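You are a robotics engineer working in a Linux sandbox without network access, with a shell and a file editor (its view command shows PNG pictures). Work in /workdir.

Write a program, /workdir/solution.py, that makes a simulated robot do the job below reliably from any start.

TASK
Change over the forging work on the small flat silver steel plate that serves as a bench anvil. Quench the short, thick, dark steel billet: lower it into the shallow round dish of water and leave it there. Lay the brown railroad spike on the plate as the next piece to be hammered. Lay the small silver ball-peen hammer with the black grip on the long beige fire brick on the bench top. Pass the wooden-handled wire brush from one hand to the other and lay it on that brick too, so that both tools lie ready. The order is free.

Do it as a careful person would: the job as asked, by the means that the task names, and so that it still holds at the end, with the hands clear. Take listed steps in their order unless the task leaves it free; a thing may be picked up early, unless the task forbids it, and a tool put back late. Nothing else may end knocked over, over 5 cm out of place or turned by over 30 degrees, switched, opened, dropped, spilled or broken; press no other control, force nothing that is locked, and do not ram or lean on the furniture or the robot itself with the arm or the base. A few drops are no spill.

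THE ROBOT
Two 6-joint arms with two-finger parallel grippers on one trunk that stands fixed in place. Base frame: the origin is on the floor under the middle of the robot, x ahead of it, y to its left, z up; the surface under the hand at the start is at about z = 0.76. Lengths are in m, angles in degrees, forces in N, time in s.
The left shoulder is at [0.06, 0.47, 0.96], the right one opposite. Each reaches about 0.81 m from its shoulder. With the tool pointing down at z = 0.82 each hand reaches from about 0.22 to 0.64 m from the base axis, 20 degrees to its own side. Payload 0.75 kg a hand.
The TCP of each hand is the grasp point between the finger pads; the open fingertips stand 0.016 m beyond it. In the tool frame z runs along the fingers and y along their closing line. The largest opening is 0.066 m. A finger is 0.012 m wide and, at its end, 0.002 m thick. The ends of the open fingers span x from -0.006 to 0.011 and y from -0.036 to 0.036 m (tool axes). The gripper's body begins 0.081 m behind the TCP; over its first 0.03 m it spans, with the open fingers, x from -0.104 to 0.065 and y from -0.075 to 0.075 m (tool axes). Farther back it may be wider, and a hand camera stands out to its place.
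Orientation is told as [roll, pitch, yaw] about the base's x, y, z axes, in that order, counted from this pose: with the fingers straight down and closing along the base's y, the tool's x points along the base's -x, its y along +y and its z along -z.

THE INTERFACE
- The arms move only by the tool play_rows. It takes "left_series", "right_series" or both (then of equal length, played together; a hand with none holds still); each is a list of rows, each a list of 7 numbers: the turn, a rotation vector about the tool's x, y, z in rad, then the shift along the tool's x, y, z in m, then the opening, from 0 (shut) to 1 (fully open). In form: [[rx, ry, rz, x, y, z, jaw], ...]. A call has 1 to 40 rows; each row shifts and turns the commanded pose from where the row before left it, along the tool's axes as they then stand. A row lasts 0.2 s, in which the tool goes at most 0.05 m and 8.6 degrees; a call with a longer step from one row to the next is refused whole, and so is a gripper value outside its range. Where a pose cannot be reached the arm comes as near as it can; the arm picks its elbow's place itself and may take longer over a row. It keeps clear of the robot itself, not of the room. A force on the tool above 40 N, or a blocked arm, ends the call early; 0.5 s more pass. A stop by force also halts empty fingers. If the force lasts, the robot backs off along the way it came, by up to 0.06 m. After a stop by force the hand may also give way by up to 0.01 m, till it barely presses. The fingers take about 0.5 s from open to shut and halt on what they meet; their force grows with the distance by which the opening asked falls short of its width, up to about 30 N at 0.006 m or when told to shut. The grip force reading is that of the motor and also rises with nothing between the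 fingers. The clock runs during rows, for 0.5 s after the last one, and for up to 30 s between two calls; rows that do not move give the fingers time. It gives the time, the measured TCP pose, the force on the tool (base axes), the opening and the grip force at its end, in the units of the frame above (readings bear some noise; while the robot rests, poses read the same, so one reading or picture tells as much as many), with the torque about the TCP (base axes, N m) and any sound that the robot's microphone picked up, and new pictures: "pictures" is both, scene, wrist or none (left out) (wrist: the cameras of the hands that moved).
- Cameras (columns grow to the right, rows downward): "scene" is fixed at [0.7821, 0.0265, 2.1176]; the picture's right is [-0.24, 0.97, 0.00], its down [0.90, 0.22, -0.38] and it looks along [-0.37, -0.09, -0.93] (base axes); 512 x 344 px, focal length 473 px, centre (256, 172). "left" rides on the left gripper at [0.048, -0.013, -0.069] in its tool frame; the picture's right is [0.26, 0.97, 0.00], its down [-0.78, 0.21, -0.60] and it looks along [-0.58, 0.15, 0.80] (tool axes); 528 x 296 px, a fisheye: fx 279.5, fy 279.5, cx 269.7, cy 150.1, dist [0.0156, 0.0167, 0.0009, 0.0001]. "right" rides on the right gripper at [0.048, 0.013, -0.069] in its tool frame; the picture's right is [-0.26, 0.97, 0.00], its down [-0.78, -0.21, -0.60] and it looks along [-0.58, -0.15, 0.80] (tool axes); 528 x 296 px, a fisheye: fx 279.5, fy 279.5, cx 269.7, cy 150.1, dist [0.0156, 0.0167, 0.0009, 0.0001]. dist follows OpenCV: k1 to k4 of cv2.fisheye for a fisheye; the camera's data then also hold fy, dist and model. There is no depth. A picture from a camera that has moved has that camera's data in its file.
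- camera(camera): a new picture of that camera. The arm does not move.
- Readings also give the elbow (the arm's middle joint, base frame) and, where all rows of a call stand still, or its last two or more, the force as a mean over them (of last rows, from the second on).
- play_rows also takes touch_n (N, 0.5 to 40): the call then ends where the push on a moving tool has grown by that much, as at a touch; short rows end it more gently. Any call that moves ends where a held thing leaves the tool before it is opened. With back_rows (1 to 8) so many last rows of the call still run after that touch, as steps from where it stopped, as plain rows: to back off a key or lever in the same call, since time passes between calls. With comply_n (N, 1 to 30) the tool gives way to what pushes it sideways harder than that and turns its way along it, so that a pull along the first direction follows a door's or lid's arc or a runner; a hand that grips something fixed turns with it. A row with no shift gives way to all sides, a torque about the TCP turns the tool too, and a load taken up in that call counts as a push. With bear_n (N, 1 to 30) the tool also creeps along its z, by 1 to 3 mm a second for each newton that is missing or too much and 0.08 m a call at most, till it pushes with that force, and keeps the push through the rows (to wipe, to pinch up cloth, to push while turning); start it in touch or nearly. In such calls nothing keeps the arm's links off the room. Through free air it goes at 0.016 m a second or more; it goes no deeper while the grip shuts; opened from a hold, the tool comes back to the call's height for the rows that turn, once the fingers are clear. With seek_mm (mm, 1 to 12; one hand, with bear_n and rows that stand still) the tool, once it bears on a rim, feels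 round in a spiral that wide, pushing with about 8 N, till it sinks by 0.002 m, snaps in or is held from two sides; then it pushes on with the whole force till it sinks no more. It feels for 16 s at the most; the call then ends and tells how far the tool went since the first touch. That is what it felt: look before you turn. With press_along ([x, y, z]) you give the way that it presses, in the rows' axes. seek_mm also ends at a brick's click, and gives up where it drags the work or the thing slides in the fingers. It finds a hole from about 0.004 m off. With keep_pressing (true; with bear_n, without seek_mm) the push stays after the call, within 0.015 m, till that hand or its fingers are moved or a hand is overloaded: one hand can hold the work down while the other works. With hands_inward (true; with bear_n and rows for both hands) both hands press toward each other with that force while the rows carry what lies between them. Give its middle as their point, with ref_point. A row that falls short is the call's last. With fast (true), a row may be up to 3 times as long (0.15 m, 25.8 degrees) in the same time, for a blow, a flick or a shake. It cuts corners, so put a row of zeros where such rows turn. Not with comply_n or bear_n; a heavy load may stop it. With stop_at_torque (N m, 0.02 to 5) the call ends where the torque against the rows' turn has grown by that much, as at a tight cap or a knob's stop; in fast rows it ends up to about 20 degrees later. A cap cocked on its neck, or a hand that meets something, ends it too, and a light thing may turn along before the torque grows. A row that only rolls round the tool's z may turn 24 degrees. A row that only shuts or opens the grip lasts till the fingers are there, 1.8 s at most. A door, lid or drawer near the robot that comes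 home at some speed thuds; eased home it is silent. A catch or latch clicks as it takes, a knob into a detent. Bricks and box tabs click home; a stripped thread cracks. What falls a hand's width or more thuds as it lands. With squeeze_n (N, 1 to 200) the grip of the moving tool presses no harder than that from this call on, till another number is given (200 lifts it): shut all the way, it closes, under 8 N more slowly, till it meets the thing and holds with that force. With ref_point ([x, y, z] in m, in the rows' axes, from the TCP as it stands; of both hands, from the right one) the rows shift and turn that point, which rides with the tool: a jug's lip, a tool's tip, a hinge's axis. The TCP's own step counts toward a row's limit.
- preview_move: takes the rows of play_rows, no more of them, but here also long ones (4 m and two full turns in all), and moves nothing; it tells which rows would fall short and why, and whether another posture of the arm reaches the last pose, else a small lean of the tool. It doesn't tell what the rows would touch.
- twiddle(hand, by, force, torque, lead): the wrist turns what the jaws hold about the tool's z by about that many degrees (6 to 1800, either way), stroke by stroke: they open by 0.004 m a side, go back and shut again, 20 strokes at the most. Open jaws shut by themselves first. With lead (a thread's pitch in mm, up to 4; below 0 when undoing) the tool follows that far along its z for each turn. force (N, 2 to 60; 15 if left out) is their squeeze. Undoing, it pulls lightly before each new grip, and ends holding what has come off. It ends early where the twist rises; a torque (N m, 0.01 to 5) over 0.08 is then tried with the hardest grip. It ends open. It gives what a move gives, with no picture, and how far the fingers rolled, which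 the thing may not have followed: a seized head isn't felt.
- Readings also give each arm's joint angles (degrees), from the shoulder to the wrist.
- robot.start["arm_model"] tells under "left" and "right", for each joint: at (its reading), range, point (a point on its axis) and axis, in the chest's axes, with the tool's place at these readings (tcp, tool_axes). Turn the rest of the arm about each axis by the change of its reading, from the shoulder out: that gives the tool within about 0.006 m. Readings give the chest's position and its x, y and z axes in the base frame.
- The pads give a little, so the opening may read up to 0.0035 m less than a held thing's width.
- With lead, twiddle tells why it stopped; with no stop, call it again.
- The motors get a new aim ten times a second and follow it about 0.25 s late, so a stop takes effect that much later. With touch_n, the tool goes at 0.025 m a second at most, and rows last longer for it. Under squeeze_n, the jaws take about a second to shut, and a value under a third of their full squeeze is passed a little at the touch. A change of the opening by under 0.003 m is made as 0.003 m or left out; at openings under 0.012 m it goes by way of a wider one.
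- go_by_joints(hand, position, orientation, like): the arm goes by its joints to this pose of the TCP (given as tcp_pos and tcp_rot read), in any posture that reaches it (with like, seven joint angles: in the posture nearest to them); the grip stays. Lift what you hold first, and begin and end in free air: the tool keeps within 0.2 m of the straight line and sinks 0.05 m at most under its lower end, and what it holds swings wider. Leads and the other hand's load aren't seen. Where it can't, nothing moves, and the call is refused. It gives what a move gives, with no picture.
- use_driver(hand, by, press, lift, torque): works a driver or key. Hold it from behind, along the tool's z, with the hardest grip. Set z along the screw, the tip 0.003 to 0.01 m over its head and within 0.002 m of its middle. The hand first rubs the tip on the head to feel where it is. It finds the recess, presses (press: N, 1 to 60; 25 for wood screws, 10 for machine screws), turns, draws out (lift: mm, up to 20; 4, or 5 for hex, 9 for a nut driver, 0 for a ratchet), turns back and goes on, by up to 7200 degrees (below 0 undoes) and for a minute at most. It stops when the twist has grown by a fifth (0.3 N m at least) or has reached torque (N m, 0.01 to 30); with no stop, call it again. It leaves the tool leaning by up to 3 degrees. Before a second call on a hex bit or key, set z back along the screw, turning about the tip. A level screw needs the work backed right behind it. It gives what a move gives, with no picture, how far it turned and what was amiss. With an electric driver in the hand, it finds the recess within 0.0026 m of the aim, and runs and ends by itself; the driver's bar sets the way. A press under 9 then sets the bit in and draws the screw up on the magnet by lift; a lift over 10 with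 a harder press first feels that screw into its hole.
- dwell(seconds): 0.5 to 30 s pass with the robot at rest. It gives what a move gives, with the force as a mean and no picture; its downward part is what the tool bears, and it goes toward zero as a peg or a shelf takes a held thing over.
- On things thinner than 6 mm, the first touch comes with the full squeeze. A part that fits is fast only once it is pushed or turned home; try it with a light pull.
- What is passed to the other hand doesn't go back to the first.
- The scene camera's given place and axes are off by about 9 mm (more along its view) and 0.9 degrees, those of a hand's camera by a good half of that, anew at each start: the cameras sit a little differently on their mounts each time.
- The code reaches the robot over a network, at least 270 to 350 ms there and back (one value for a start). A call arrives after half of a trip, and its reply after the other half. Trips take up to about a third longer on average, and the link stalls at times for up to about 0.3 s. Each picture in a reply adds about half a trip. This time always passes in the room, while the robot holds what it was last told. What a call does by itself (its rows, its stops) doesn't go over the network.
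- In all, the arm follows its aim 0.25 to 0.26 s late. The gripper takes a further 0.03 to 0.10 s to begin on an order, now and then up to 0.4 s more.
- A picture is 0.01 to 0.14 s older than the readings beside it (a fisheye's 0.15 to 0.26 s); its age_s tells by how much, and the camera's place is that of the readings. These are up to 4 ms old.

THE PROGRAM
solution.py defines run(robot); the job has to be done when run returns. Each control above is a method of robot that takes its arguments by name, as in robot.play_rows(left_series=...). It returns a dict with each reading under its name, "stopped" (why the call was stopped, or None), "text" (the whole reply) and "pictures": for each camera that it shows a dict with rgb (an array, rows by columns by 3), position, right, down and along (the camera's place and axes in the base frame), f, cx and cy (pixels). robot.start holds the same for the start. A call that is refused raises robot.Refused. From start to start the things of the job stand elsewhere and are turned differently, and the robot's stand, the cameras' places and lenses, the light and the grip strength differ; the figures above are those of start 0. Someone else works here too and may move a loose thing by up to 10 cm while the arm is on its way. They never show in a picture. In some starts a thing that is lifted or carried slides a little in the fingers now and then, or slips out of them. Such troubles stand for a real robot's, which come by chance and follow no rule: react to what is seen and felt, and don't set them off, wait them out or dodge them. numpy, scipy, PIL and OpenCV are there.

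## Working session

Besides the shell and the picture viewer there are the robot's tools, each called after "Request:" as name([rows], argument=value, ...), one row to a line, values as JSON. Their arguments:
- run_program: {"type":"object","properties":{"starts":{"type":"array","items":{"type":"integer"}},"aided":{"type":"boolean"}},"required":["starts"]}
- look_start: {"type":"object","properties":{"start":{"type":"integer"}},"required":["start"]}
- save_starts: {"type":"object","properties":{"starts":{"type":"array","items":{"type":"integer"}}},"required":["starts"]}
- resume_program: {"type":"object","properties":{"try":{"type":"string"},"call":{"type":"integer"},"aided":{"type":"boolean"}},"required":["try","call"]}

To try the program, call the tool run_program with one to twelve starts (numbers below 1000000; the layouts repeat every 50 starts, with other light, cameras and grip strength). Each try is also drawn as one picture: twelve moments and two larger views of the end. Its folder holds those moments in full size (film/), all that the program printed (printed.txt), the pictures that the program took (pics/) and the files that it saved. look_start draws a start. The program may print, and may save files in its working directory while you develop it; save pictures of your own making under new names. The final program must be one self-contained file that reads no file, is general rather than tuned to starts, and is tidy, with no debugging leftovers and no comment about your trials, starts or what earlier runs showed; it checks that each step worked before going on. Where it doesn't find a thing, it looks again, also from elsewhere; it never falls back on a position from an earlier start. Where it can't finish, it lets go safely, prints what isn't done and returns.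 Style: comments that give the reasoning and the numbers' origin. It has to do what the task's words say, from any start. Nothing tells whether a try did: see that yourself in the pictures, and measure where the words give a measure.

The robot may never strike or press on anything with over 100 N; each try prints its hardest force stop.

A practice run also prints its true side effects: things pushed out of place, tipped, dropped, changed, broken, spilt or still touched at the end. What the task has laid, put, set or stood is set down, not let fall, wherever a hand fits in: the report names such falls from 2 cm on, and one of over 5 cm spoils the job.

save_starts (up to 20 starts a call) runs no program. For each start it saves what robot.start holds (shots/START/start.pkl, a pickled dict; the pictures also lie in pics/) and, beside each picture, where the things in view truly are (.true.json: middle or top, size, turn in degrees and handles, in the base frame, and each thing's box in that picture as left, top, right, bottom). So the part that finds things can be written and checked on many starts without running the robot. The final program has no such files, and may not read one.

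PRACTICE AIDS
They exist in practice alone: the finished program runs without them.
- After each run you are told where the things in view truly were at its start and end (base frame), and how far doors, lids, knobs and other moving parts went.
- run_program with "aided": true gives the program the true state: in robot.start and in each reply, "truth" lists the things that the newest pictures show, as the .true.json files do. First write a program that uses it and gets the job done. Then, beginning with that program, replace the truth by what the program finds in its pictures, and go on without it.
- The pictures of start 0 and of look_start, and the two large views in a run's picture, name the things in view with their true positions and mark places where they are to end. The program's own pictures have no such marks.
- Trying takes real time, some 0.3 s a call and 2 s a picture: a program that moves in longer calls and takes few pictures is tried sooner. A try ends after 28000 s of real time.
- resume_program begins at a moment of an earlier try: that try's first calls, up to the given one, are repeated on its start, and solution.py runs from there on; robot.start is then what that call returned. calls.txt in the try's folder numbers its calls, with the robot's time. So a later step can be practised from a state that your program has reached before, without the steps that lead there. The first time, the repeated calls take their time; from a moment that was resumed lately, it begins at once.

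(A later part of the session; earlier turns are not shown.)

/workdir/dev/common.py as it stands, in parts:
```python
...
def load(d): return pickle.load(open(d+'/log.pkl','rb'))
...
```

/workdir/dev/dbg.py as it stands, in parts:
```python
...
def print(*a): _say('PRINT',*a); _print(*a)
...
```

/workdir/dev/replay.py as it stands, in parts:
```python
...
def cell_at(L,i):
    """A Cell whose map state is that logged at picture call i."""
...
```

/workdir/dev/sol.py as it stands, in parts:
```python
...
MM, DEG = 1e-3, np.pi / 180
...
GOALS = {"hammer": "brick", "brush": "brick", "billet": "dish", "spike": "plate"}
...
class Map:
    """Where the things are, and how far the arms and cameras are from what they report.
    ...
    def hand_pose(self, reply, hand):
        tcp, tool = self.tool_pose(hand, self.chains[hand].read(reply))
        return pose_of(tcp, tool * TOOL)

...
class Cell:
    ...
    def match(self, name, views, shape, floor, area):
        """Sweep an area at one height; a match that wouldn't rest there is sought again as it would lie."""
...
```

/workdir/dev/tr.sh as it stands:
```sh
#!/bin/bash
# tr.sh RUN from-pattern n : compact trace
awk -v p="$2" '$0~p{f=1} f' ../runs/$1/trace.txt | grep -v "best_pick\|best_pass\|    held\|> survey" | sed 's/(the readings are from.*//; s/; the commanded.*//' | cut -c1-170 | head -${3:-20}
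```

Request:
run_program(starts=[50,51,52,54,55,57,58,59,62,63,65,66], aided=true)

```text
start 50: the program ran to its end; ended at 479 s after 228 calls; force stops 2, the hardest at 50 N; side effects: wire brush was let fall 5 cm into its place; picture: runs/022_start50/film.png
truly, at the start (base frame, m): steel billet middle [0.42, -0.08, 0.779], turned -90.0 degrees; flux dish middle [0.414, 0.101, 0.781], turned 93.0 degrees; railroad spike middle [0.337, -0.101, 0.768], turned -90.0 degrees; steel plate middle [0.42, -0.08, 0.764], turned -90.0 degrees; ball-peen hammer middle [0.31, -0.394, 0.77], turned -90.0 degrees; large fire brick middle [0.5, -0.327, 0.792], turned -124.0 degrees; wire brush middle [0.293, 0.181, 0.78], turned 96.0 degrees; right bench drawer middle [0.378, -0.42, 0.644], slid to 0.0 (shut 0.0, open 0.33); hand file middle [0.715, -0.428, 0.769], turned -91.0 degrees
truly, at the end (base frame, m): steel billet middle [0.416, 0.098, 0.775], turned -75.0 degrees; flux dish middle [0.415, 0.099, 0.781], turned 93.0 degrees; railroad spike middle [0.43, -0.069, 0.776], turned -90.0 degrees; steel plate middle [0.42, -0.08, 0.764], turned -90.0 degrees; ball-peen hammer middle [0.459, -0.331, 0.833], turned -125.0 degrees; large fire brick middle [0.5, -0.327, 0.792], turned -124.0 degrees; wire brush middle [0.518, -0.361, 0.842], turned 56.0 degrees; steel lid middle [0.305, 0.575, 1.113], turned -90.0 degrees; oil quench can middle [0.305, 0.575, 0.93], turned -80.0 degrees
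truly, parts that move: right bench drawer slides from 0 (shut) to 330 (open) mm: 0 at the start, 0 to 0 on the way, 0 at the end; wrench jaw slides from -12 (shut) to 30 (open) mm: -0 at the start, -0 to -0 on the way, -0 at the end; wrench nut turns from -1080 (shut) to 2700 (open) degrees: -0 at the start, -0 to -0 on the way, -0 at the end; box jaw tongs rein turns from -7 (shut) to 28 (open) degrees: -0.1 at the start, -0.1 to -0.1 on the way, -0.1 at the end; left bench drawer slides from 0 (shut) to 330 (open) mm: 0 at the start, 0 to 0 on the way, 0 at the end; igniter button slides from 0 (shut) to 8 (open) mm: -0 at the start, -0 to -0 on the way, -0 at the end; grinding wheel turns from 0 (shut) to 360 (open) degrees: 0 at the start, 0 to 0 on the way, 0 at the end
Trouble: the fingers haven't closed on the hammer.
Trouble: the brush has slipped out of the right hand.
Trouble: the spike has slipped out of the right hand.

start 51: the program ran to its end; ended at 598 s after 246 calls; force stops 0; side effects: brush was dropped, not set down; wire brush was let fall 6 cm into its place; picture: runs/022_start51/film.png
truly, at the start (base frame, m): steel billet middle [0.42, 0.02, 0.779], turned -90.0 degrees; flux dish middle [0.478, 0.206, 0.781], turned 127.0 degrees; railroad spike middle [0.332, 0.031, 0.768], turned 94.0 degrees; steel plate middle [0.42, 0.02, 0.764], turned -90.0 degrees; ball-peen hammer middle [0.31, -0.294, 0.77], turned -90.0 degrees; large fire brick middle [0.535, -0.214, 0.792], turned 107.0 degrees; wire brush middle [0.27, 0.15, 0.78], turned -90.0 degrees
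truly, at the end (base frame, m): steel billet middle [0.481, 0.203, 0.775], turned -61.0 degrees; flux dish middle [0.481, 0.203, 0.781], turned 127.0 degrees; railroad spike middle [0.325, 0.032, 0.768], turned 92.0 degrees; steel plate middle [0.422, 0.019, 0.764], turned -89.0 degrees; ball-peen hammer middle [0.513, -0.253, 0.833], turned -74.0 degrees; large fire brick middle [0.535, -0.214, 0.792], turned 106.0 degrees; wire brush middle [0.361, 0.018, 0.778], turned -88.0 degrees
truly, parts that move: right bench drawer slides from 0 (shut) to 330 (open) mm: 0 at the start, 0 to 0 on the way, 0 at the end; wrench jaw slides from -12 (shut) to 30 (open) mm: -0 at the start, -0 to -0 on the way, -0 at the end; wrench nut turns from -1080 (shut) to 2700 (open) degrees: -0 at the start, -0 to -0 on the way, -0 at the end; box jaw tongs rein turns from -7 (shut) to 28 (open) degrees: -0.1 at the start, -0.1 to -0.1 on the way, -0.1 at the end; left bench drawer slides from 0 (shut) to 330 (open) mm: 0 at the start, 0 to 0 on the way, 0 at the end
Trouble: the brush has slipped out of the left hand.
Trouble: the fingers haven't closed on the brush.
Trouble: no way was found to take the billet to the dish.
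Trouble: no way was found to take the billet to the dish.
Trouble: the fingers haven't closed on the brush.
Trouble: the fingers haven't closed on the brush.
Trouble: no way was found to take the billet to the dish.
Trouble: no way was found to take the billet to the dish.
Trouble: the fingers haven't closed on the brush.
Trouble: the fingers haven't closed on the brush.
Trouble: no way was found to take the billet to the dish.
Trouble: no way was found to take the billet to the dish.
Trouble: the fingers haven't closed on the brush.
Trouble: no way was found to take the spike to the plate.
Trouble: no way was found to take the spike to the plate.
Trouble: no way was found to take the spike to the plate.
Trouble: no way was found to take the spike to the plate.
Trouble: no way was found to take the spike to the plate.
Trouble: no way was found to take the spike to the plate.
Trouble: no way was found to take the spike to the plate.
Not done: the brush isn't seen to lie on the brick.
Not done: the spike isn't seen to lie on the plate.

start 52: the program ran to its end; ended at 390 s after 193 calls; force stops 0; side effects: none; picture: runs/022_start52/film.png
truly, at the start (base frame, m): steel billet middle [0.42, -0.03, 0.779], turned -90.0 degrees; flux dish middle [0.425, 0.22, 0.781], turned 7.0 degrees; railroad spike middle [0.335, -0.031, 0.768], turned -93.0 degrees; steel plate middle [0.42, -0.03, 0.764], turned -90.0 degrees; ball-peen hammer middle [0.31, -0.344, 0.77], turned -90.0 degrees; large fire brick middle [0.55, -0.313, 0.792], turned -21.0 degrees; wire brush middle [0.27, 0.1, 0.78], turned -90.0 degrees; right bench drawer middle [0.378, -0.37, 0.644], slid to 0.0 (shut 0.0, open 0.33)
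truly, at the end (base frame, m): steel billet middle [0.431, 0.216, 0.775], turned -60.0 degrees; flux dish middle [0.429, 0.216, 0.781], turned 8.0 degrees; railroad spike middle [0.43, -0.022, 0.776], turned -90.0 degrees; steel plate middle [0.42, -0.03, 0.764], turned -90.0 degrees; ball-peen hammer middle [0.543, -0.271, 0.833], turned 158.0 degrees; large fire brick middle [0.55, -0.313, 0.792], turned -21.0 degrees; wire brush middle [0.563, -0.348, 0.842], turned 159.0 degrees
truly, parts that move: right bench drawer slides from 0 (shut) to 330 (open) mm: 0 at the start, 0 to 0 on the way, 0 at the end; wrench jaw slides from -12 (shut) to 30 (open) mm: -0 at the start, -0 to -0 on the way, -0 at the end; wrench nut turns from -1080 (shut) to 2700 (open) degrees: -0 at the start, -0 to -0 on the way, -0 at the end; box jaw tongs rein turns from -7 (shut) to 28 (open) degrees: -0.1 at the start, -0.1 to -0.1 on the way, -0.1 at the end; left bench drawer slides from 0 (shut) to 330 (open) mm: 0 at the start, 0 to 0 on the way, 0 at the end
Trouble: the brush has slipped out of the right hand.

start 54: the program ran to its end; ended at 371 s after 172 calls; force stops 0; side effects: brush was dropped, not set down; wire brush was let fall 6 cm into its place; picture: runs/022_start54/film.png
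truly, at the start (base frame, m): steel billet middle [0.47, 0.12, 0.779], turned -90.0 degrees; flux dish middle [0.618, 0.215, 0.781], turned -98.0 degrees; railroad spike middle [0.456, 0.027, 0.768], turned 176.0 degrees; steel plate middle [0.47, 0.12, 0.764], turned -90.0 degrees; ball-peen hammer middle [0.36, -0.194, 0.77], turned -90.0 degrees; large fire brick middle [0.576, -0.252, 0.792], turned -9.0 degrees; wire brush middle [0.31, 0.145, 0.78], turned 84.0 degrees; right bench drawer middle [0.428, -0.22, 0.644], slid to 0.0 (shut 0.0, open 0.33)
truly, at the end (base frame, m): flux dish middle [0.623, 0.213, 0.781], turned -98.0 degrees; railroad spike middle [0.469, 0.113, 0.776], turned 90.0 degrees; steel plate middle [0.475, 0.12, 0.764], turned -89.0 degrees; ball-peen hammer middle [0.559, -0.212, 0.833], turned 170.0 degrees; large fire brick middle [0.576, -0.252, 0.792], turned -9.0 degrees; wire brush middle [0.514, -0.334, 0.778], turned -16.0 degrees
truly, parts that move: right bench drawer slides from 0 (shut) to 330 (open) mm: 0 at the start, 0 to 0 on the way, 0 at the end; wrench jaw slides from -12 (shut) to 30 (open) mm: -0 at the start, -0 to -0 on the way, -0 at the end; wrench nut turns from -1080 (shut) to 2700 (open) degrees: -0 at the start, -0 to -0 on the way, -0 at the end; left bench drawer slides from 0 (shut) to 330 (open) mm: 0 at the start, 0 to 0 on the way, 0 at the end; grinder switch turns from -22 (shut) to 22 (open) degrees: -22 at the start, -22 to -22 on the way, -22 at the end; grinding wheel turns from 0 (shut) to 360 (open) degrees: 0 at the start, 0 to 0 on the way, 0 at the end; box jaw tongs rein turns from -7 (shut) to 28 (open) degrees: -0.1 at the start, -0.1 to -0.1 on the way, -0.1 at the end
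Trouble: the brush has slipped out of the right hand.
Trouble: no way was found to take the brush to the brick.
Trouble: the spike has slipped out of the left hand.
Trouble: no way was found to take the brush to the brick.
Trouble: no way was found to take the brush to the brick.
Trouble: no way was found to take the brush to the brick.
Trouble: no way was found to take the brush to the brick.
Trouble: no way was found to take the brush to the brick.
Not done: the brush isn't seen to lie on the brick.

start 55: the program ran to its end; ended at 352 s after 162 calls; force stops 0; side effects: none; picture: runs/022_start55/film.png
truly, at the start (base frame, m): steel billet middle [0.42, 0.02, 0.779], turned -90.0 degrees; flux dish middle [0.528, 0.265, 0.781], turned -115.0 degrees; railroad spike middle [0.289, -0.091, 0.768], turned 2.0 degrees; steel plate middle [0.42, 0.02, 0.764], turned -90.0 degrees; ball-peen hammer middle [0.31, -0.294, 0.77], turned -90.0 degrees; large fire brick middle [0.585, -0.213, 0.792], turned -72.0 degrees; wire brush middle [0.286, 0.101, 0.78], turned -81.0 degrees; right bench drawer middle [0.378, -0.32, 0.644], slid to 0.0 (shut 0.0, open 0.33)
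truly, at the end (base frame, m): steel billet middle [0.534, 0.263, 0.775], turned -60.0 degrees; flux dish middle [0.531, 0.263, 0.781], turned -115.0 degrees; railroad spike middle [0.415, 0.021, 0.776], turned 90.0 degrees; steel plate middle [0.42, 0.02, 0.764], turned -90.0 degrees; ball-peen hammer middle [0.56, -0.253, 0.833], turned -73.0 degrees; large fire brick middle [0.585, -0.213, 0.792], turned -72.0 degrees; wire brush middle [0.613, -0.178, 0.844], turned -80.0 degrees
truly, parts that move: right bench drawer slides from 0 (shut) to 330 (open) mm: 0 at the start, 0 to 0 on the way, 0 at the end; wrench jaw slides from -12 (shut) to 30 (open) mm: -0 at the start, -0 to -0 on the way, -0 at the end; wrench nut turns from -1080 (shut) to 2700 (open) degrees: -0 at the start, -0 to -0 on the way, -0 at the end; box jaw tongs rein turns from -7 (shut) to 28 (open) degrees: -0.1 at the start, -0.1 to -0.1 on the way, -0.1 at the end; left bench drawer slides from 0 (shut) to 330 (open) mm: 0 at the start, 0 to 0 on the way, 0 at the end; grinder switch turns from -22 (shut) to 22 (open) degrees: -22 at the start, -22 to -22 on the way, -22 at the end; forge door turns from 0 (shut) to 100 (open) degrees: 0 at the start, 0 to 0 on the way, 0 at the end
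Trouble: the brush has slipped out of the left hand.
Trouble: the spike has slipped out of the right hand.

start 57: the program ran to its end; ended at 423 s after 192 calls; force stops 0; side effects: none; picture: runs/022_start57/film.png
truly, at the start (base frame, m): steel billet middle [0.42, 0.02, 0.779], turned -90.0 degrees; flux dish middle [0.552, 0.187, 0.781], turned 119.0 degrees; railroad spike middle [0.313, -0.005, 0.768], turned -64.0 degrees; steel plate middle [0.42, 0.02, 0.764], turned -90.0 degrees; ball-peen hammer middle [0.31, -0.294, 0.77], turned -90.0 degrees; large fire brick middle [0.49, -0.297, 0.792], turned -112.0 degrees; wire brush middle [0.33, 0.258, 0.78], turned -83.0 degrees; right bench drawer middle [0.378, -0.32, 0.644], slid to 0.0 (shut 0.0, open 0.33); pipe wrench middle [0.728, 0.165, 0.773], turned -90.0 degrees
truly, at the end (base frame, m): flux dish middle [0.548, 0.181, 0.781], turned 115.0 degrees; railroad spike middle [0.431, 0.019, 0.776], turned -89.0 degrees; steel plate middle [0.42, 0.02, 0.764], turned -90.0 degrees; ball-peen hammer middle [0.452, -0.31, 0.833], turned -113.0 degrees; large fire brick middle [0.49, -0.297, 0.792], turned -112.0 degrees; wire brush middle [0.521, -0.325, 0.838], turned 60.0 degrees
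truly, parts that move: right bench drawer slides from 0 (shut) to 330 (open) mm: 0 at the start, 0 to 0 on the way, 0 at the end; wrench jaw slides from -12 (shut) to 30 (open) mm: -0 at the start, -0 to -0 on the way, -0 at the end; wrench nut turns from -1080 (shut) to 2700 (open) degrees: -0 at the start, -0 to -0 on the way, -0 at the end; left bench drawer slides from 0 (shut) to 330 (open) mm: 0 at the start, 0 to 0 on the way, 0 at the end; box jaw tongs rein turns from -7 (shut) to 28 (open) degrees: -0.1 at the start, -0.1 to -0.1 on the way, -0.1 at the end
Trouble: the brush has slipped out of the left hand.
Trouble: the billet has slipped out of the left hand.

start 58: the program ran to its end; ended at 538 s after 250 calls; force stops 0; side effects: brush was dropped, not set down; wire brush was let fall 14 cm into its place; picture: runs/022_start58/film.png
truly, at the start (base frame, m): steel billet middle [0.42, 0.02, 0.779], turned -90.0 degrees; flux dish middle [0.413, 0.23, 0.781], turned -157.0 degrees; railroad spike middle [0.404, -0.078, 0.768], turned -172.0 degrees; steel plate middle [0.42, 0.02, 0.764], turned -90.0 degrees; ball-peen hammer middle [0.31, -0.294, 0.77], turned -90.0 degrees; large fire brick middle [0.567, -0.274, 0.792], turned -94.0 degrees; wire brush middle [0.27, 0.15, 0.78], turned -90.0 degrees; right bench drawer middle [0.378, -0.32, 0.644], slid to 0.0 (shut 0.0, open 0.33)
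truly, at the end (base frame, m): steel billet middle [0.418, 0.228, 0.775], turned -74.0 degrees; flux dish middle [0.415, 0.228, 0.781], turned -157.0 degrees; railroad spike middle [0.402, -0.082, 0.768], turned -172.0 degrees; steel plate middle [0.42, 0.02, 0.764], turned -90.0 degrees; ball-peen hammer middle [0.537, -0.3, 0.833], turned -94.0 degrees; large fire brick middle [0.567, -0.274, 0.792], turned -94.0 degrees; wire brush middle [0.408, -0.049, 0.79], turned -108.0 degrees
truly, parts that move: right bench drawer slides from 0 (shut) to 330 (open) mm: 0 at the start, 0 to 0 on the way, 0 at the end; wrench jaw slides from -12 (shut) to 30 (open) mm: -0 at the start, -0 to -0 on the way, -0 at the end; wrench nut turns from -1080 (shut) to 2700 (open) degrees: -0 at the start, -0 to -0 on the way, -0 at the end; box jaw tongs rein turns from -7 (shut) to 28 (open) degrees: -0.1 at the start, -0.1 to -0.1 on the way, -0.1 at the end; left bench drawer slides from 0 (shut) to 330 (open) mm: 0 at the start, 0 to 0 on the way, 0 at the end
Trouble: the brush has slipped out of the right hand.
Trouble: the fingers don't get round the brush.
Trouble: no way was found to take the spike to the plate.
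Trouble: no way was found to take the spike to the plate.
Trouble: the fingers haven't closed on the brush.
Trouble: the fingers haven't closed on the brush.
Trouble: no way was found to take the spike to the plate.
Trouble: no way was found to take the spike to the plate.
Trouble: the fingers haven't closed on the brush.
Trouble: the fingers haven't closed on the brush.
Trouble: no way was found to take the spike to the plate.
Trouble: no way was found to take the spike to the plate.
Trouble: the fingers haven't closed on the brush.
Trouble: no way was found to take the spike to the plate.
Not done: the brush isn't seen to lie on the brick.
Not done: the spike isn't seen to lie on the plate.

start 59: the program ran to its end; ended at 416 s after 187 calls; force stops 0; side effects: none; picture: runs/022_start59/film.png
truly, at the start (base frame, m): steel billet middle [0.42, 0.07, 0.779], turned -90.0 degrees; flux dish middle [0.468, 0.313, 0.781], turned -89.0 degrees; railroad spike middle [0.337, 0.049, 0.768], turned -90.0 degrees; steel plate middle [0.42, 0.07, 0.764], turned -90.0 degrees; ball-peen hammer middle [0.31, -0.244, 0.77], turned -90.0 degrees; large fire brick middle [0.536, -0.29, 0.792], turned -169.0 degrees; wire brush middle [0.287, 0.119, 0.78], turned -91.0 degrees; pipe wrench middle [0.728, 0.215, 0.773], turned -90.0 degrees; right bench drawer middle [0.378, -0.27, 0.644], slid to 0.0 (shut 0.0, open 0.33)
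truly, at the end (base frame, m): flux dish middle [0.469, 0.312, 0.781], turned -89.0 degrees; railroad spike middle [0.429, 0.076, 0.776], turned -90.0 degrees; steel plate middle [0.419, 0.07, 0.764], turned -90.0 degrees; ball-peen hammer middle [0.509, -0.261, 0.833], turned -170.0 degrees; large fire brick middle [0.536, -0.29, 0.792], turned -169.0 degrees; wire brush middle [0.572, -0.316, 0.844], turned -169.0 degrees
truly, parts that move: right bench drawer slides from 0 (shut) to 330 (open) mm: 0 at the start, 0 to 0 on the way, 0 at the end; wrench jaw slides from -12 (shut) to 30 (open) mm: -0 at the start, -0 to -0 on the way, -0 at the end; wrench nut turns from -1080 (shut) to 2700 (open) degrees: -0 at the start, -0 to -0 on the way, -0 at the end; left bench drawer slides from 0 (shut) to 330 (open) mm: 0 at the start, 0 to 0 on the way, 0 at the end; grinder switch turns from -22 (shut) to 22 (open) degrees: -22 at the start, -22 to -22 on the way, -22 at the end; grinding wheel turns from 0 (shut) to 360 (open) degrees: 0 at the start, 0 to 0 on the way, 0 at the end; box jaw tongs rein turns from -7 (shut) to 28 (open) degrees: -0.1 at the start, -0.1 to -0.1 on the way, -0.1 at the end
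Trouble: the brush has slipped out of the left hand.
Trouble: the billet has slipped out of the left hand.

start 62: the program ran to its end; ended at 773 s after 370 calls; force stops 4, the hardest at 42 N; side effects: none; picture: runs/022_start62/film.png
truly, at the start (base frame, m): steel billet middle [0.42, 0.07, 0.779], turned -90.0 degrees; flux dish middle [0.568, 0.27, 0.781], turned 145.0 degrees; railroad spike middle [0.337, 0.049, 0.768], turned -90.0 degrees; steel plate middle [0.42, 0.07, 0.764], turned -90.0 degrees; ball-peen hammer middle [0.31, -0.244, 0.77], turned -90.0 degrees; large fire brick middle [0.568, -0.246, 0.792], turned -92.0 degrees; wire brush middle [0.316, 0.307, 0.78], turned -40.0 degrees; right bench drawer middle [0.378, -0.27, 0.644], slid to 0.0 (shut 0.0, open 0.33); pipe wrench middle [0.728, 0.215, 0.773], turned -90.0 degrees
truly, at the end (base frame, m): steel billet middle [0.42, 0.07, 0.779], turned -90.0 degrees; flux dish middle [0.568, 0.27, 0.781], turned 145.0 degrees; railroad spike middle [0.337, 0.049, 0.768], turned -90.0 degrees; steel plate middle [0.42, 0.07, 0.764], turned -90.0 degrees; ball-peen hammer middle [0.537, -0.273, 0.833], turned -93.0 degrees; large fire brick middle [0.568, -0.246, 0.792], turned -92.0 degrees; wire brush middle [0.44, -0.235, 0.78], turned 90.0 degrees
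truly, parts that move: right bench drawer slides from 0 (shut) to 330 (open) mm: 0 at the start, 0 to 0 on the way, 0 at the end; wrench jaw slides from -12 (shut) to 30 (open) mm: -0 at the start, -0 to -0 on the way, -0 at the end; wrench nut turns from -1080 (shut) to 2700 (open) degrees: -0 at the start, -0 to -0 on the way, -0 at the end; left bench drawer slides from 0 (shut) to 330 (open) mm: 0 at the start, 0 to 0 on the way, 0 at the end
Trouble: the hammer has slipped out of the right hand.
Trouble: the brush has slipped out of the left hand.
Trouble: the brush doesn't come to rest on the brick.
Trouble: the brush doesn't come to rest on the bench.
Trouble: the brush doesn't come to rest on the bench.
Trouble: the brush doesn't come to rest on the bench.
Trouble: the brush doesn't come to rest on the bench.
Trouble: the brush doesn't come to rest on the bench.
Trouble: the brush doesn't come to rest on the bench.
Trouble: the brush doesn't come to rest on the bench.
Trouble: the brush doesn't come to rest on the bench.
Trouble: the brush doesn't come to rest on the bench.
Trouble: the brush doesn't come to rest on the bench.
Trouble: the brush doesn't come to rest on the bench.
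Trouble: the brush doesn't come to rest on the bench.
Trouble: the brush doesn't come to rest on the bench.
Trouble: the brush doesn't come to rest on the bench.
Trouble: the brush doesn't come to rest on the bench.
Trouble: the brush doesn't come to rest on the bench.
Trouble: the brush doesn't come to rest on the bench.
Trouble: the brush doesn't come to rest on the bench.
Trouble: the brush doesn't come to rest on the bench.
Trouble: the brush doesn't come to rest on the bench.
Trouble: the brush doesn't come to rest on the bench.
Trouble: the brush doesn't come to rest on the bench.
Trouble: the brush doesn't come to rest on the bench.
Trouble: the brush doesn't come to rest on the bench.
Trouble: the brush doesn't come to rest on the bench.
Trouble: the brush doesn't come to rest on the bench.
Trouble: the brush doesn't come to rest on the bench.
Trouble: the brush doesn't come to rest on the bench.
Trouble: the brush doesn't come to rest on the bench.
Not done: the brush isn't seen to lie on the brick.
Not done: the billet isn't seen to lie on the dish.
Not done: the spike isn't seen to lie on the plate.

start 63: the program ran to its end; ended at 394 s after 189 calls; force stops 0; side effects: none; picture: runs/022_start63/film.png
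truly, at the start (base frame, m): steel billet middle [0.42, -0.03, 0.779], turned -90.0 degrees; flux dish middle [0.498, 0.13, 0.781], turned -76.0 degrees; railroad spike middle [0.337, -0.051, 0.768], turned -90.0 degrees; steel plate middle [0.42, -0.03, 0.764], turned -90.0 degrees; ball-peen hammer middle [0.31, -0.344, 0.77], turned -90.0 degrees; large fire brick middle [0.496, -0.296, 0.792], turned -117.0 degrees; wire brush middle [0.27, 0.1, 0.78], turned -90.0 degrees
truly, at the end (base frame, m): steel billet middle [0.501, 0.128, 0.775], turned -76.0 degrees; flux dish middle [0.499, 0.129, 0.781], turned -76.0 degrees; railroad spike middle [0.428, -0.022, 0.776], turned -91.0 degrees; steel plate middle [0.419, -0.03, 0.764], turned -90.0 degrees; ball-peen hammer middle [0.458, -0.306, 0.833], turned -118.0 degrees; large fire brick middle [0.496, -0.296, 0.792], turned -117.0 degrees; wire brush middle [0.537, -0.289, 0.838], turned -118.0 degrees
truly, parts that move: right bench drawer slides from 0 (shut) to 330 (open) mm: 0 at the start, 0 to 0 on the way, 0 at the end; wrench jaw slides from -12 (shut) to 30 (open) mm: -0 at the start, -0 to -0 on the way, -0 at the end; wrench nut turns from -1080 (shut) to 2700 (open) degrees: -0 at the start, -0 to -0 on the way, -0 at the end; box jaw tongs rein turns from -7 (shut) to 28 (open) degrees: -0.1 at the start, -0.1 to -0.1 on the way, -0.1 at the end; left bench drawer slides from 0 (shut) to 330 (open) mm: 0 at the start, 0 to 0 on the way, 0 at the end
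Trouble: the brush has slipped out of the right hand.
Trouble: the billet has slipped out of the right hand.

start 65: the program ran to its end; ended at 448 s after 209 calls; force stops 0; side effects: none; picture: runs/022_start65/film.png
truly, at the start (base frame, m): steel billet middle [0.42, -0.08, 0.779], turned -90.0 degrees; flux dish middle [0.474, 0.071, 0.781], turned 77.0 degrees; railroad spike middle [0.319, -0.063, 0.768], turned 90.0 degrees; steel plate middle [0.42, -0.08, 0.764], turned -90.0 degrees; ball-peen hammer middle [0.31, -0.394, 0.77], turned -90.0 degrees; large fire brick middle [0.585, -0.29, 0.792], turned -110.0 degrees; wire brush middle [0.27, 0.05, 0.78], turned -90.0 degrees; hand file middle [0.715, -0.428, 0.769], turned -91.0 degrees; right bench drawer middle [0.378, -0.42, 0.644], slid to 0.0 (shut 0.0, open 0.33); center punch middle [0.778, -0.393, 0.766], turned 3.0 degrees; wrench jaw middle [0.738, -0.118, 0.777], slid to -0.0 (shut -0.012, open 0.03)
truly, at the end (base frame, m): steel billet middle [0.476, 0.065, 0.775], turned -88.0 degrees; flux dish middle [0.477, 0.067, 0.781], turned 77.0 degrees; railroad spike middle [0.415, -0.083, 0.776], turned 90.0 degrees; steel plate middle [0.419, -0.08, 0.764], turned -90.0 degrees; ball-peen hammer middle [0.549, -0.303, 0.833], turned -111.0 degrees; large fire brick middle [0.585, -0.29, 0.792], turned -110.0 degrees; wire brush middle [0.628, -0.281, 0.844], turned -110.0 degrees; oil quench can middle [0.305, 0.575, 0.93], turned -80.0 degrees
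truly, parts that move: right bench drawer slides from 0 (shut) to 330 (open) mm: 0 at the start, 0 to 0 on the way, 0 at the end; wrench jaw slides from -12 (shut) to 30 (open) mm: -0 at the start, -0 to -0 on the way, -0 at the end; wrench nut turns from -1080 (shut) to 2700 (open) degrees: -0 at the start, -0 to -0 on the way, -0 at the end; box jaw tongs rein turns from -7 (shut) to 28 (open) degrees: -0.1 at the start, -0.1 to -0.1 on the way, -0.1 at the end; left bench drawer slides from 0 (shut) to 330 (open) mm: 0 at the start, 0 to 0 on the way, 0 at the end
Trouble: the hammer has slipped out of the right hand.
Trouble: the brush has slipped out of the left hand.

start 66: the program ran to its end; ended at 385 s after 178 calls; force stops 0; side effects: none; picture: runs/022_start66/film.png
truly, at the start (base frame, m): steel billet middle [0.42, -0.08, 0.779], turned -90.0 degrees; flux dish middle [0.46, 0.179, 0.781], turned 164.0 degrees; railroad spike middle [0.292, -0.168, 0.768], turned 39.0 degrees; steel plate middle [0.42, -0.08, 0.764], turned -90.0 degrees; ball-peen hammer middle [0.31, -0.394, 0.77], turned -90.0 degrees; large fire brick middle [0.544, -0.322, 0.792], turned -79.0 degrees; wire brush middle [0.249, 0.102, 0.78], turned -89.0 degrees; pipe wrench middle [0.728, 0.065, 0.773], turned -90.0 degrees
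truly, at the end (base frame, m): steel billet middle [0.463, 0.177, 0.775], turned -58.0 degrees; flux dish middle [0.462, 0.177, 0.781], turned 164.0 degrees; railroad spike middle [0.421, -0.075, 0.776], turned 90.0 degrees; steel plate middle [0.42, -0.08, 0.764], turned -90.0 degrees; ball-peen hammer middle [0.517, -0.355, 0.833], turned -80.0 degrees; large fire brick middle [0.544, -0.322, 0.792], turned -79.0 degrees; wire brush middle [0.575, -0.292, 0.838], turned -79.0 degrees; steel lid middle [0.305, 0.575, 1.113], turned -90.0 degrees; oil quench can middle [0.305, 0.575, 0.93], turned -80.0 degrees
truly, parts that move: right bench drawer slides from 0 (shut) to 330 (open) mm: 0 at the start, 0 to 0 on the way, 0 at the end; wrench jaw slides from -12 (shut) to 30 (open) mm: -0 at the start, -0 to -0 on the way, -0 at the end; wrench nut turns from -1080 (shut) to 2700 (open) degrees: -0 at the start, -0 to -0 on the way, -0 at the end; box jaw tongs rein turns from -7 (shut) to 28 (open) degrees: -0.1 at the start, -0.1 to -0.1 on the way, -0.1 at the end; left bench drawer slides from 0 (shut) to 330 (open) mm: 0 at the start, 0 to 0 on the way, 0 at the end; igniter button slides from 0 (shut) to 8 (open) mm: -0 at the start, -0 to -0 on the way, -0 at the end
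Trouble: the brush has slipped out of the left hand.
```

```bash
cd /workdir/dev; ./tr.sh 022_start50 "transfer hammer" 22; echo ---; ./tr.sh 022_start51 "FORCED DROP" 30; echo ---; ./tr.sh 022_start54 "FORCED DROP" 8; echo ---;  ./tr.sh 022_start58 "FORCED DROP" 24; echo ---; ./tr.sh 022_start62 "FORCED DROP brush" 34
```

```text
  3 t0 > transfer hammer
  3 t0   choose hammer -> (Way(0.1,right,[54 0 19 0 10 0],[453 -326 824 56 -0 0]),None)
 15 t0 > grasp right hammer [54 0 19 0 10 0]
 20 t52 STOP stopped in row 1 (right hand): the force on the tool passed its limit at 50 N 
 20 t52 PRINT Trouble: the fingers haven't closed on the hammer.
 26 t0 > transfer hammer
 26 t0   choose hammer -> (Way(0.1,right,[54 0 19 0 10 0],[460 -338 824 56 -0 0]),None)
 33 t0 > grasp right hammer [54 0 19 0 10 0]
 36 t82 STOP stopped in row 1 (right hand): the force on the tool passed its limit at 40 N 
 36 t82 > deliver right
 41 t0 > set_down right [460 -338 824 56 -0 0] brick
 46 t100   land 0.845 -> -0.000922
 50 t0 > transfer brush
 50 t0   choose brush -> (Way(3.9,left,[85 0 37 180 30 0],[360 -127 806 90 -0 0]),None)
 62 t0 > grasp left brush [85 0 37 180 30 0]
 64 t140 > hand_over left
 80 t183 > deliver right
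 83 t191 FORCED DROP brush [495 -317 886 55 1 1]
 85 t194 PRINT Trouble: the brush has slipped out of the right hand.
 90 t0   search brush (scene) True shape0 [594 -429 760 77 0 0] last 0.30
 90 t0 > transfer brush
 90 t0   choose brush -> (Way(2.3,right,[37 0 36 0 10 0],[509 -360 824 49 -0 0]),None)
---
 53 t121 FORCED DROP brush [358 19 819 -90 1 1]
 55 t124 PRINT Trouble: the brush has slipped out of the left hand.
 59 t0   search brush (scene) True shape0 [393 18 768 -90 0 0] last 0.19
 59 t0 > transfer brush
 59 t0   choose brush -> (Way(7.3,left,[15 0 37 180 -26 0],[360 7 806 -90 -0 0]),None)
 61 t0   still brush (left) False found 0.18 rival 0.21 share 0.74 [391 19 768 -90 0 0] [371 19 768 -90 0 0]
 63 t0   choose brush -> (Way(7.3,left,[15 0 37 180 -26 0],[360 7 806 -90 -0 0]),None)
 65 t0   still brush (left) False found 0.18 rival 0.21 share 0.75 [391 20 768 -90 0 0] [371 20 768 -90 0 0]
 69 t0   still brush (left) False found 0.09 rival 0.11 share 0.48 [391 20 768 -90 0 0] [392 -42 768 -90 0 0]
 73 t0   choose brush -> (Way(7.3,left,[15 0 37 180 -26 0],[360 7 806 -90 -0 0]),None)
 75 t0   still brush (left) True found 0.17 rival 0.19 share 0.83 [390 20 768 -90 0 0] [389 58 768 -88 0 0]
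 80 t199 > grasp left brush [15 0 37 180 -26 0]
 85 t208 PRINT Trouble: the fingers haven't closed on the brush.
 91 t0 > transfer billet
 91 t0 PRINT Trouble: no way was found to take the billet to the dish.
 92 t0 > transfer billet
 92 t0 PRINT Trouble: no way was found to take the billet to the dish.
 93 t0 > transfer brush
 93 t0   choose brush -> (Way(7.4,left,[15 0 37 180 -26 0],[360 7 806 -90 -0 0]),None)
 95 t0   still brush (left) True found 0.16 rival 0.16 share 0.83 [391 20 768 -91 0 0] [391 14 768 -91 0 0]
101 t0   still brush (left) False found 0.07 rival 0.09 share 0.48 [391 20 768 -91 0 0] [392 -44 768 -91 0 0]
105 t0   choose brush -> (Way(7.4,left,[15 0 37 180 -26 0],[360 7 806 -90 -0 0]),None)
107 t0   still brush (left) True found 0.16 rival 0.17 share 0.83 [391 20 768 -91 0 0] [390 62 768 -88 0 0]
111 t276 > grasp left brush [15 0 37 180 -26 0]
116 t284 PRINT Trouble: the fingers haven't closed on the brush.
122 t0 > transfer brush
122 t0   choose brush -> (Way(7.4,left,[15 0 37 180 -26 0],[360 7 806 -90 -0 0]),None)
124 t0   still brush (left) False found 0.19 rival 0.25 share 0.88 [391 18 768 -91 0 0] [373 -3 768 -91 0 0]
126 t0   choose brush -> (Way(7.4,left,[15 0 37 180 -26 0],[360 7 806 -90 -0 0]),None)
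128 t0   still brush (left) False found 0.19 rival 0.25 share 0.84 [391 18 768 -91 0 0] [373 14 768 -91 0 0]
---
 67 t162 FORCED DROP brush [547 -266 895 -8 0 2]
 69 t165 PRINT Trouble: the brush has slipped out of the right hand.
 73 t0   search brush (scene) True shape0 [511 -321 760 -15 0 0] last 0.22
 73 t0 > transfer brush
 73 t0 PRINT Trouble: no way was found to take the brush to the brick.
 74 t0 > transfer billet
 74 t0   choose billet -> (Way(1.5,left,[0 0 22 0 28 0],[615 218 764 -31 -0 0]),None)
 80 t0   still billet (left) False found 0.06 rival 0.14 share 0.80 [466 122 768 -90 0 -0] [382 94 768 -90 0 -0]
---
 63 t149 FORCED DROP brush [437 -31 916 -91 -2 1]
 64 t151 SOUND thud
 65 t153 PRINT Trouble: the brush has slipped out of the right hand.
 69 t0   search brush (scene) True shape1 [378 -27 772 -85 5 0] last 0.17
 69 t0 > transfer brush
 69 t0   choose brush -> (Way(4.2,right,[37 0 25 180 28 0],[600 -256 824 -94 -0 0]),None)
 75 t0   still brush (right) False found 0.14 rival 0.24 share 0.72 [377 -30 770 -85 11 2] [370 66 751 -88 11 2]
 79 t0   search brush (scene) True shape1 [377 -27 772 -85 5 0] last 0.19
 79 t0   choose brush -> (Way(4.3,right,[37 0 25 180 28 0],[600 -257 824 -94 -0 0]),None)
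 84 t199 > grasp right brush [37 0 25 180 28 0]
 88 t206 PRINT Trouble: the fingers don't get round the brush.
 94 t0   search brush (scene) True shape2 [361 -40 773 95 -6 0] last 0.14
 94 t0 > transfer billet
 94 t0   choose billet -> (Way(3.8,left,[0 0 22 180 28 0],[410 229 764 105 -0 0]),None)
100 t0   still billet (left) True found 0.18 rival 0.18 share 0.76 [418 24 768 90 -0 0] [416 24 768 90 -0 0]
100 t0 > grasp left billet [0 0 22 180 28 0]
103 t237 > deliver left
108 t0   still dish (left,scene) True found 0.08 rival 0.08 share 0.34 [410 229 760 0 -0 0] [293 346 761 0 -0 0]
108 t0 > set_down left [410 229 764 105 0 -0] dish
113 t255   land 0.784 -> -0.000664
119 t0   search brush (scene) True shape0 [381 -41 760 92 0 0] last 0.23
119 t0 > transfer spike
119 t0 PRINT Trouble: no way was found to take the spike to the plate.
120 t0 > transfer spike
---
 75 t168 FORCED DROP brush [262 200 888 -9 0 0]
 77 t171 PRINT Trouble: the brush has slipped out of the left hand.
 81 t0   search brush (scene) True shape0 [258 205 760 -18 0 0] last 0.23
 81 t0 > transfer brush
 81 t0   choose brush -> (Way(3.7,left,[85 0 37 0 -26 0],[360 -67 806 90 -0 0]),None)
 88 t0   still brush (left) False found 0.07 rival 0.13 share 0.38 [256 192 760 -13 -0 -0] [232 218 760 -20 -0 -0]
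 92 t0   still brush (scene) False found 0.71 rival 0.84 share 1.00 [256 192 760 -13 -0 -0] [257 205 760 -18 -0 -0]
 92 t0   search brush (scene) True shape0 [258 204 760 -18 0 0] last 0.23
 92 t0   choose brush -> (Way(3.7,left,[85 0 37 0 -26 0],[360 -67 806 90 -0 0]),None)
 98 t220 > grasp left brush [85 0 37 0 -26 0]
100 t224 > hand_over left
115 t269 > deliver right
120 t0 > set_down right [595 -267 824 81 0 -0] brick
125 t289   land 0.862 -> -0.0129
125 t289 PRINT Trouble: the brush doesn't come to rest on the brick.
128 t297 > set_down right [440 -240 760 90 0 0] bench
135 t310   land 0.798 -> -0.0121
135 t310 PRINT Trouble: the brush doesn't come to rest on the bench.
138 t316 > set_down right [440 -240 760 90 0 0] bench
143 t325   land 0.798 -> -0.0158
143 t325 PRINT Trouble: the brush doesn't come to rest on the bench.
146 t332 > set_down right [440 -240 760 90 0 0] bench
151 t341   land 0.798 -> -0.0152
151 t341 PRINT Trouble: the brush doesn't come to rest on the bench.
154 t348 > set_down right [440 -240 760 90 0 0] bench
159 t356   land 0.798 -> -0.0154
159 t356 PRINT Trouble: the brush doesn't come to rest on the bench.
162 t363 > set_down right [440 -240 760 90 0 0] bench
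167 t372   land 0.798 -> -0.0154
167 t372 PRINT Trouble: the brush doesn't come to rest on the bench.
170 t379 > set_down right [440 -240 760 90 0 0] bench
175 t388   land 0.798 -> -0.0159
175 t388 PRINT Trouble: the brush doesn't come to rest on the bench.
178 t394 > set_down right [440 -240 760 90 0 0] bench
```

```bash
cd /workdir/dev && cat > t_calls.py <<'E'
from replay import *
import sys
L=pickle.load(open('../runs/'+sys.argv[1]+'/log.pkl','rb')); h=sys.argv[2]; a,b=int(sys.argv[3]),int(sys.argv[4])
k=max(i for i in range(b+1) if L[i][1].get('state') is not None)
c=cell_at(L,k)
np.set_printoptions(suppress=True,precision=1,linewidth=200)
for i in range(a,b+1):
    q=L[i][1]
    if L[i][0]!='play_rows' or h+'_series' not in q['args']: continue
    P=c.map.hand_pose(q,h); G=q['goal'][h]
    rows=np.array(q['args'][h+'_series'])
    T=[(t['centre'],t['yaw'],t['tilt'],t['foot_top_z']) for t in q.get('truth',[]) if len(sys.argv)>5 and sys.argv[5] in t['name']]
    print(i,'P',np.round(P[:3]*1000),np.round(P[3:]/DEG),'miss',(G-P)[:3]*1000,'F',q[h+'_wrist_force'],'w',q[h+'_grip_width'],q[h+'_grasp_force'],'rows',len(rows),*T,(q.get('stopped') or '')[:60])
E
python3 t_calls.py 022_start50 right 11 22 hammer; python3 t_calls.py 022_start50 right 30 38 hammer;  python3 - <<'E'
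import pickle
L=pickle.load(open('/workdir/runs/022_start50/log.pkl','rb'))
print(L[20][1]['text'][:1500])
E
```

```text
12 P [ 321. -336.  855.] [90. 10. -1.] miss [-2.5 -1.5 -3.4] F [3.0, -0.5, 6.7] w 0.0389 0.1 rows 6 ([0.31, -0.394, 0.77], -90.0, 91, [0.757, 0.782]) 
13 P [ 321. -336.  811.] [90. 10. -1.] miss [-3.1 -1.6 -4. ] F [3.5, 0.1, 6.8] w 0.0389 0.0 rows 6 ([0.31, -0.394, 0.77], -90.0, 91, [0.757, 0.782]) 
14 P [ 318. -337.  807.] [90. 10. -0.] miss [ 0.1 -0.6  0. ] F [-0.5, -0.3, 4.6] w 0.0389 0.1 rows 3 ([0.31, -0.394, 0.77], -90.0, 91, [0.757, 0.782]) 
16 P [ 319. -336.  781.] [90. 10. -0.] miss [-1.1 -1.3 -2.2] F [-2.5, -2.5, 15.1] w 0.0394 0.8 rows 7 ([0.31, -0.394, 0.77], -90.0, 91, [0.757, 0.782]) 
17 P [ 319. -337.  781.] [90. 10. -0.] miss [-1.2 -1.  -2. ] F [2.6, -2.3, 25.0] w 0.0397 1.5 rows 3 ([0.31, -0.394, 0.77], -90.0, 91, [0.757, 0.782]) 
18 P [ 319. -337.  781.] [90. 10. -0.] miss [-1.1 -1.  -1.5] F [1.7, -1.2, 30.5] w 0.04 3.3 rows 3 ([0.31, -0.394, 0.77], -90.0, 91, [0.757, 0.782]) 
19 P [ 319. -337.  781.] [89. 10. -0.] miss [-1.  -0.8 -1.8] F [-2.1, -0.3, 29.1] w 0.0397 2.9 rows 3 ([0.31, -0.394, 0.77], -90.0, 91, [0.757, 0.782]) 
20 P [ 318. -337.  781.] [90. 10. -0.] miss [ 0.4 -1.  -2. ] F [4.4, 1.4, 0.0] w 0.0275 0.1 rows 3 ([0.31, -0.394, 0.77], -90.0, 91, [0.757, 0.782]) stopped in row 1 (right hand): the force on the tool passed 
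21 P [ 318. -337.  781.] [90. 10. -0.] miss [-0.4  0.3  0.1] F [-0.6, -0.7, 0.6] w 0.0454 0.0 rows 3 ([0.31, -0.394, 0.77], -90.0, 91, [0.757, 0.782]) 
22 P [ 306. -344.  825.] [90.  8.  2.] miss [11.9  7.5 16.6] F [-1.0, 1.3, -11.0] w 0.0456 0.1 rows 7 ([0.31, -0.394, 0.77], -90.0, 91, [0.757, 0.782]) 
30 P [ 323. -338.  816.] [91. 11. -1.] miss [-5.4 -2.3 -9.2] F [-0.5, -1.0, 5.2] w 0.0386 0.1 rows 6 ([0.31, -0.394, 0.77], -90.0, 91, [0.757, 0.782]) 
31 P [ 319. -339.  808.] [91. 10. -0.] miss [-1.2 -1.1 -1.1] F [2.8, -1.2, 6.6] w 0.0386 0.1 rows 3 ([0.31, -0.394, 0.77], -90.0, 91, [0.757, 0.782]) 
32 P [ 317. -340.  806.] [90. 10. -0.] miss [ 1.  -0.1  0.7] F [3.5, 0.0, 5.5] w 0.0386 0.0 rows 3 ([0.31, -0.394, 0.77], -90.0, 91, [0.757, 0.782]) 
34 P [ 317. -339.  781.] [90. 10.  0.] miss [ 0.5 -0.9 -1.8] F [-3.8, -2.3, 20.8] w 0.0375 0.0 rows 7 ([0.31, -0.394, 0.77], -90.0, 91, [0.757, 0.782]) 
35 P [ 317. -339.  780.] [90. 10.  0.] miss [ 0.5 -1.  -1.3] F [-2.5, -1.9, 28.6] w 0.037 0.1 rows 3 ([0.31, -0.394, 0.77], -90.0, 91, [0.757, 0.782]) 
36 P [ 317. -339.  781.] [91. 10. -0.] miss [ 0.4 -1.5 -2. ] F [1.9, 0.7, -1.1] w 0.0243 0.1 rows 3 ([0.31, -0.394, 0.77], -90.0, 91, [0.757, 0.782]) stopped in row 1 (right hand): the force on the tool passed 
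37 P [ 311. -343.  854.] [90.  9.  2.] miss [ 6.8  4.4 13.7] F [0.4, 0.6, -13.9] w 0.0205 33.3 rows 10 ([0.304, -0.399, 0.844], -90.0, 90, [0.832, 0.856]) 
38 P [ 318. -339.  867.] [91. 10. -1.] miss [-0.5  0.2  0.6] F [0.5, 0.3, -14.8] w 0.0205 33.0 rows 3 ([0.311, -0.394, 0.856], -90.0, 92, [0.842, 0.869]) 
t: 52.5
left_tcp_pos: [0.0901, 0.2204, 1.0196]
left_tcp_rot: [0.6, -0.4, -79.6]
left_wrist_force: [0.0, -4.9, 3.6]
left_mean force: [0.11, -2.34, -0.7]
left_ft_torque: [0.32, 0.03, 0.05]
left_grip_width: 0.0659
left_grasp_force: 0.1
left_joint angles: [83.6, -20.0, 0.0, 118.2, -0.7, 81.5, 4.1]
left_elbow: [0.0551, 0.516, 1.2619]
right_tcp_pos: [0.3241, -0.3421, 0.7795]
right_tcp_rot: [0.1, -11.6, 81.0]
right_wrist_force: [4.4, 1.4, 0.0]
right_mean force: [-3.71, -0.67, 31.87]
right_ft_torque: [0.01, 0.23, 0.09]
right_grip_width: 0.0275
right_grasp_force: 0.1
right_joint angles: [18.9, 13.5, 0.0, 137.6, 24.4, 25.5, -84.0]
right_elbow: [0.1808, -0.4289, 1.2381]
right joints allow a turn about the tool's z of: [260.0, -90.0]
chest position: [0.0, -0.0001, 0.96]
chest axes: [[1.0, 0.0, 0.0], [0.0, 1.0, 0.0], [0.0, 0.0, 1.0]]
stops so far: 1, the hardest at 50 N
stopped in row 1 (right hand): the force on the tool passed its limit at 50 N (the readings are from after the stop); the commanded pose is now the measured one
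```

```bash
cd /workdir/dev && cat > t_desc.py <<'E'
from replay import *
import sys,glob,re
np.set_printoptions(suppress=True,precision=1,linewidth=200)
R=[]
for run in sorted(sum((glob.glob(f'../runs/{r}_start*') for r in sys.argv[1:]),[])):
    L=pickle.load(open(run+'/log.pkl','rb'))
    class RR: start=L[0][1]
    m=Map(L[0][1])
    for line in open(run+'/trace.txt'):
        g=re.match(r'\s*(\d+) t\d+ > grasp (\w+) (\w+)',line)
        if not g: continue
        i,h,n=int(g[1]),g[2],g[3]
        k=max(j for j in range(i+1) if L[j][1].get('state') is not None); m.x=L[k][1]['state'][0]
        prev=max(j for j in range(i+1) if L[j][0]=='play_rows')
        j=i+1; seq=[]
        while j<len(L) and L[j][0]=='play_rows' and L[j][1]['args'][h+'_series'][-1][6]>0: seq.append(j); j+=1
        if not seq: continue
        ms=[(L[s][1]['goal'][h]-m.hand_pose(L[s][1],h))[:3]*1000 for s in seq]
        F=[L[s][1][h+'_wrist_force'][2] for s in [prev]+seq]
        R.append((run[8:],n,len(seq),ms[0],ms[-1],F[0],F[1],F[-1],bool(L[j][1].get('stopped') and 'force' in L[j][1]['stopped'])))
for n in GOALS:
    r=[x for x in R if x[1]==n]
    z=np.array([x[3][2] for x in r]); xy=np.array([np.hypot(*x[3][:2]) for x in r]); z2=np.array([x[4][2] for x in r]); xy2=np.array([np.hypot(*x[4][:2]) for x in r])
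    print(n,len(r),'corr',np.bincount([x[2]-1 for x in r]),'z',np.percentile(z,[0,5,50,95,100]),'->',np.percentile(z2,[0,5,50,95,100]),'xy',np.percentile(xy,[50,95,100]),'->',np.percentile(xy2,[50,95,100]))
    print('    dF first',np.percentile([x[6]-x[5] for x in r],[5,50,80,95,100]),'last',np.percentile([x[7]-x[5] for x in r],[5,50,80,95,100]))
for x in R:
    if x[7]-x[5]>10 or x[8] or x[3][2]<-3.5: print(x)
E
python3 t_desc.py 019 020 021 022
```

```text
hammer 44 corr [27  6  1 10] z [-3.3 -2.7 -0.8  0.1  0.9] -> [-2.2 -1.6 -0.7  0.2  0.9] xy [1.5 2.6 2.9] -> [1.3 1.9 2.1]
    dF first [-0.9  5.7  7.5  9.3 15.3] last [-0.8  6.5  9.1 15.  24.5]
brush 73 corr [36 15  4 16  0  0  0  0  2] z [-16.1  -4.1  -0.    2.2   2.9] -> [-14.4  -2.7   0.5   3.    4.2] xy [1.6 3.  8.5] -> [1.1 3.  6.8]
    dF first [-0.6  1.   2.8  5.7 13. ] last [-9.2  0.8  3.   6.2  9.1]
billet 52 corr [26  9  4 13] z [-9.1 -5.9 -0.1  2.1  3.4] -> [-1.6 -1.   0.4  2.6  3.1] xy [1.3 3.1 3.7] -> [0.8 1.7 3.3]
    dF first [-0.7  1.4  3.8  5.8 10.4] last [-4.8  0.4  3.1  5.4  8.4]
spike 40 corr [24  7  4  5] z [-2.9 -2.4 -0.5  1.4  1.5] -> [-1.9 -1.6 -0.3  1.5  2.4] xy [1.1 2.2 2.8] -> [1.  1.9 2.6]
    dF first [-0.7  1.3  3.3  4.4  4.8] last [-2.2  1.3  3.4  6.5 11. ]
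('020_start12', 'hammer', 4, array([-0.3, -1.7, -2.8]), array([-1.8, -1.1, -1.7]), 1.3, 6.3, 11.6, False)
('020_start52', 'billet', 4, array([-0.5,  3.7, -9.1]), array([ 0.3, -0.8,  1.6]), -4.7, 5.7, 2.5, False)
('021_start0', 'hammer', 4, array([-1.9, -1.7, -0.8]), array([-1.4, -0.9, -0.8]), 2.7, 9.8, 10.7, True)
('021_start0', 'brush', 2, array([-1.9, -3.4, -5.9]), array([-0.6, -0.7,  0. ]), -0.7, 4.9, 4.5, False)
('021_start0', 'brush', 2, array([-2.1, -2.5, -4.1]), array([-0.2, -0.7, -0.6]), 0.4, 6.5, 5.5, False)
('021_start10', 'hammer', 4, array([ 0.2, -2.1, -0.8]), array([-0.8, -1.5, -0.9]), 4.4, 12.6, 17.0, False)
('021_start11', 'billet', 2, array([-0.3,  0.9, -4.7]), array([-0.9,  1. , -0.4]), 1.1, 5.2, 5.1, False)
('021_start18', 'brush', 2, array([-2.3, -0.6, -4.3]), array([-0.6,  0.4, -0.2]), 1.2, 6.1, 5.5, False)
('021_start24', 'billet', 4, array([-3. ,  2.2, -3.6]), array([ 2.2, -0.6,  2.2]), 2.6, 6.2, 3.9, False)
('021_start26', 'billet', 2, array([-2.2,  0.9, -6.7]), array([ 0.6, -0.2,  0.3]), -3.4, 5.8, 5.0, False)
('021_start26', 'spike', 4, array([-1.8, -1.8, -2.9]), array([-2.2, -1.5, -1.5]), 1.4, 5.4, 12.4, False)
('021_start28', 'brush', 2, array([-1.7, -2. , -3.7]), array([ 0.5, -1. ,  1.2]), 2.6, 4.5, 3.3, False)
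('021_start28', 'billet', 3, array([ 1.3, -1.2, -3.5]), array([-1.2,  0.3,  1.1]), 0.1, 4.9, 4.8, False)
('021_start3', 'hammer', 4, array([-1.6, -2.1, -3.3]), array([-1. , -1.4, -1.4]), -0.2, 6.8, 12.1, False)
('021_start3', 'hammer', 4, array([-0.2, -1.5, -1.4]), array([-0.5, -1.4, -1.2]), 5.4, 10.0, 18.3, False)
('021_start3', 'billet', 2, array([-1.5, -0.3, -5.3]), array([-1.6, -0.2, -0.4]), -0.5, 4.8, 5.8, False)
('021_start6', 'hammer', 4, array([-1.4, -1.6, -1.9]), array([-1.3, -1.4, -2.2]), 5.7, 13.3, 16.4, True)
('022_start50', 'hammer', 4, array([-1.1, -1.3, -2.2]), array([-1. , -0.8, -1.8]), 4.6, 15.1, 29.1, True)
('022_start50', 'hammer', 2, array([ 0.5, -0.9, -1.8]), array([ 0.5, -1. , -1.3]), 5.5, 20.8, 28.6, True)
('022_start50', 'billet', 2, array([-1.7, -1.6, -3.7]), array([-1.3, -0.2, -1. ]), 0.6, 5.0, 4.3, False)
('022_start55', 'billet', 2, array([-1.3,  0.1, -6.7]), array([-0.2,  0.3,  0.6]), -0.7, 4.8, 3.6, False)
('022_start57', 'billet', 3, array([-2.5, -0.4, -3.9]), array([-0.7,  0.1, -0.4]), 0.8, 5.9, 3.6, False)
('022_start58', 'brush', 9, array([ -5.4,  -6.6, -16.1]), array([ -4.9,  -4.7, -14.4]), 5.5, 18.5, 2.7, False)
('022_start59', 'hammer', 4, array([-2.7,  0.9, -1.4]), array([-1.9,  0.3, -1.3]), 5.6, 10.3, 21.0, False)
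('022_start63', 'brush', 4, array([-0.2,  0.8, -4.3]), array([1.6, 1. , 1. ]), -0.7, 4.4, 2.6, False)
```

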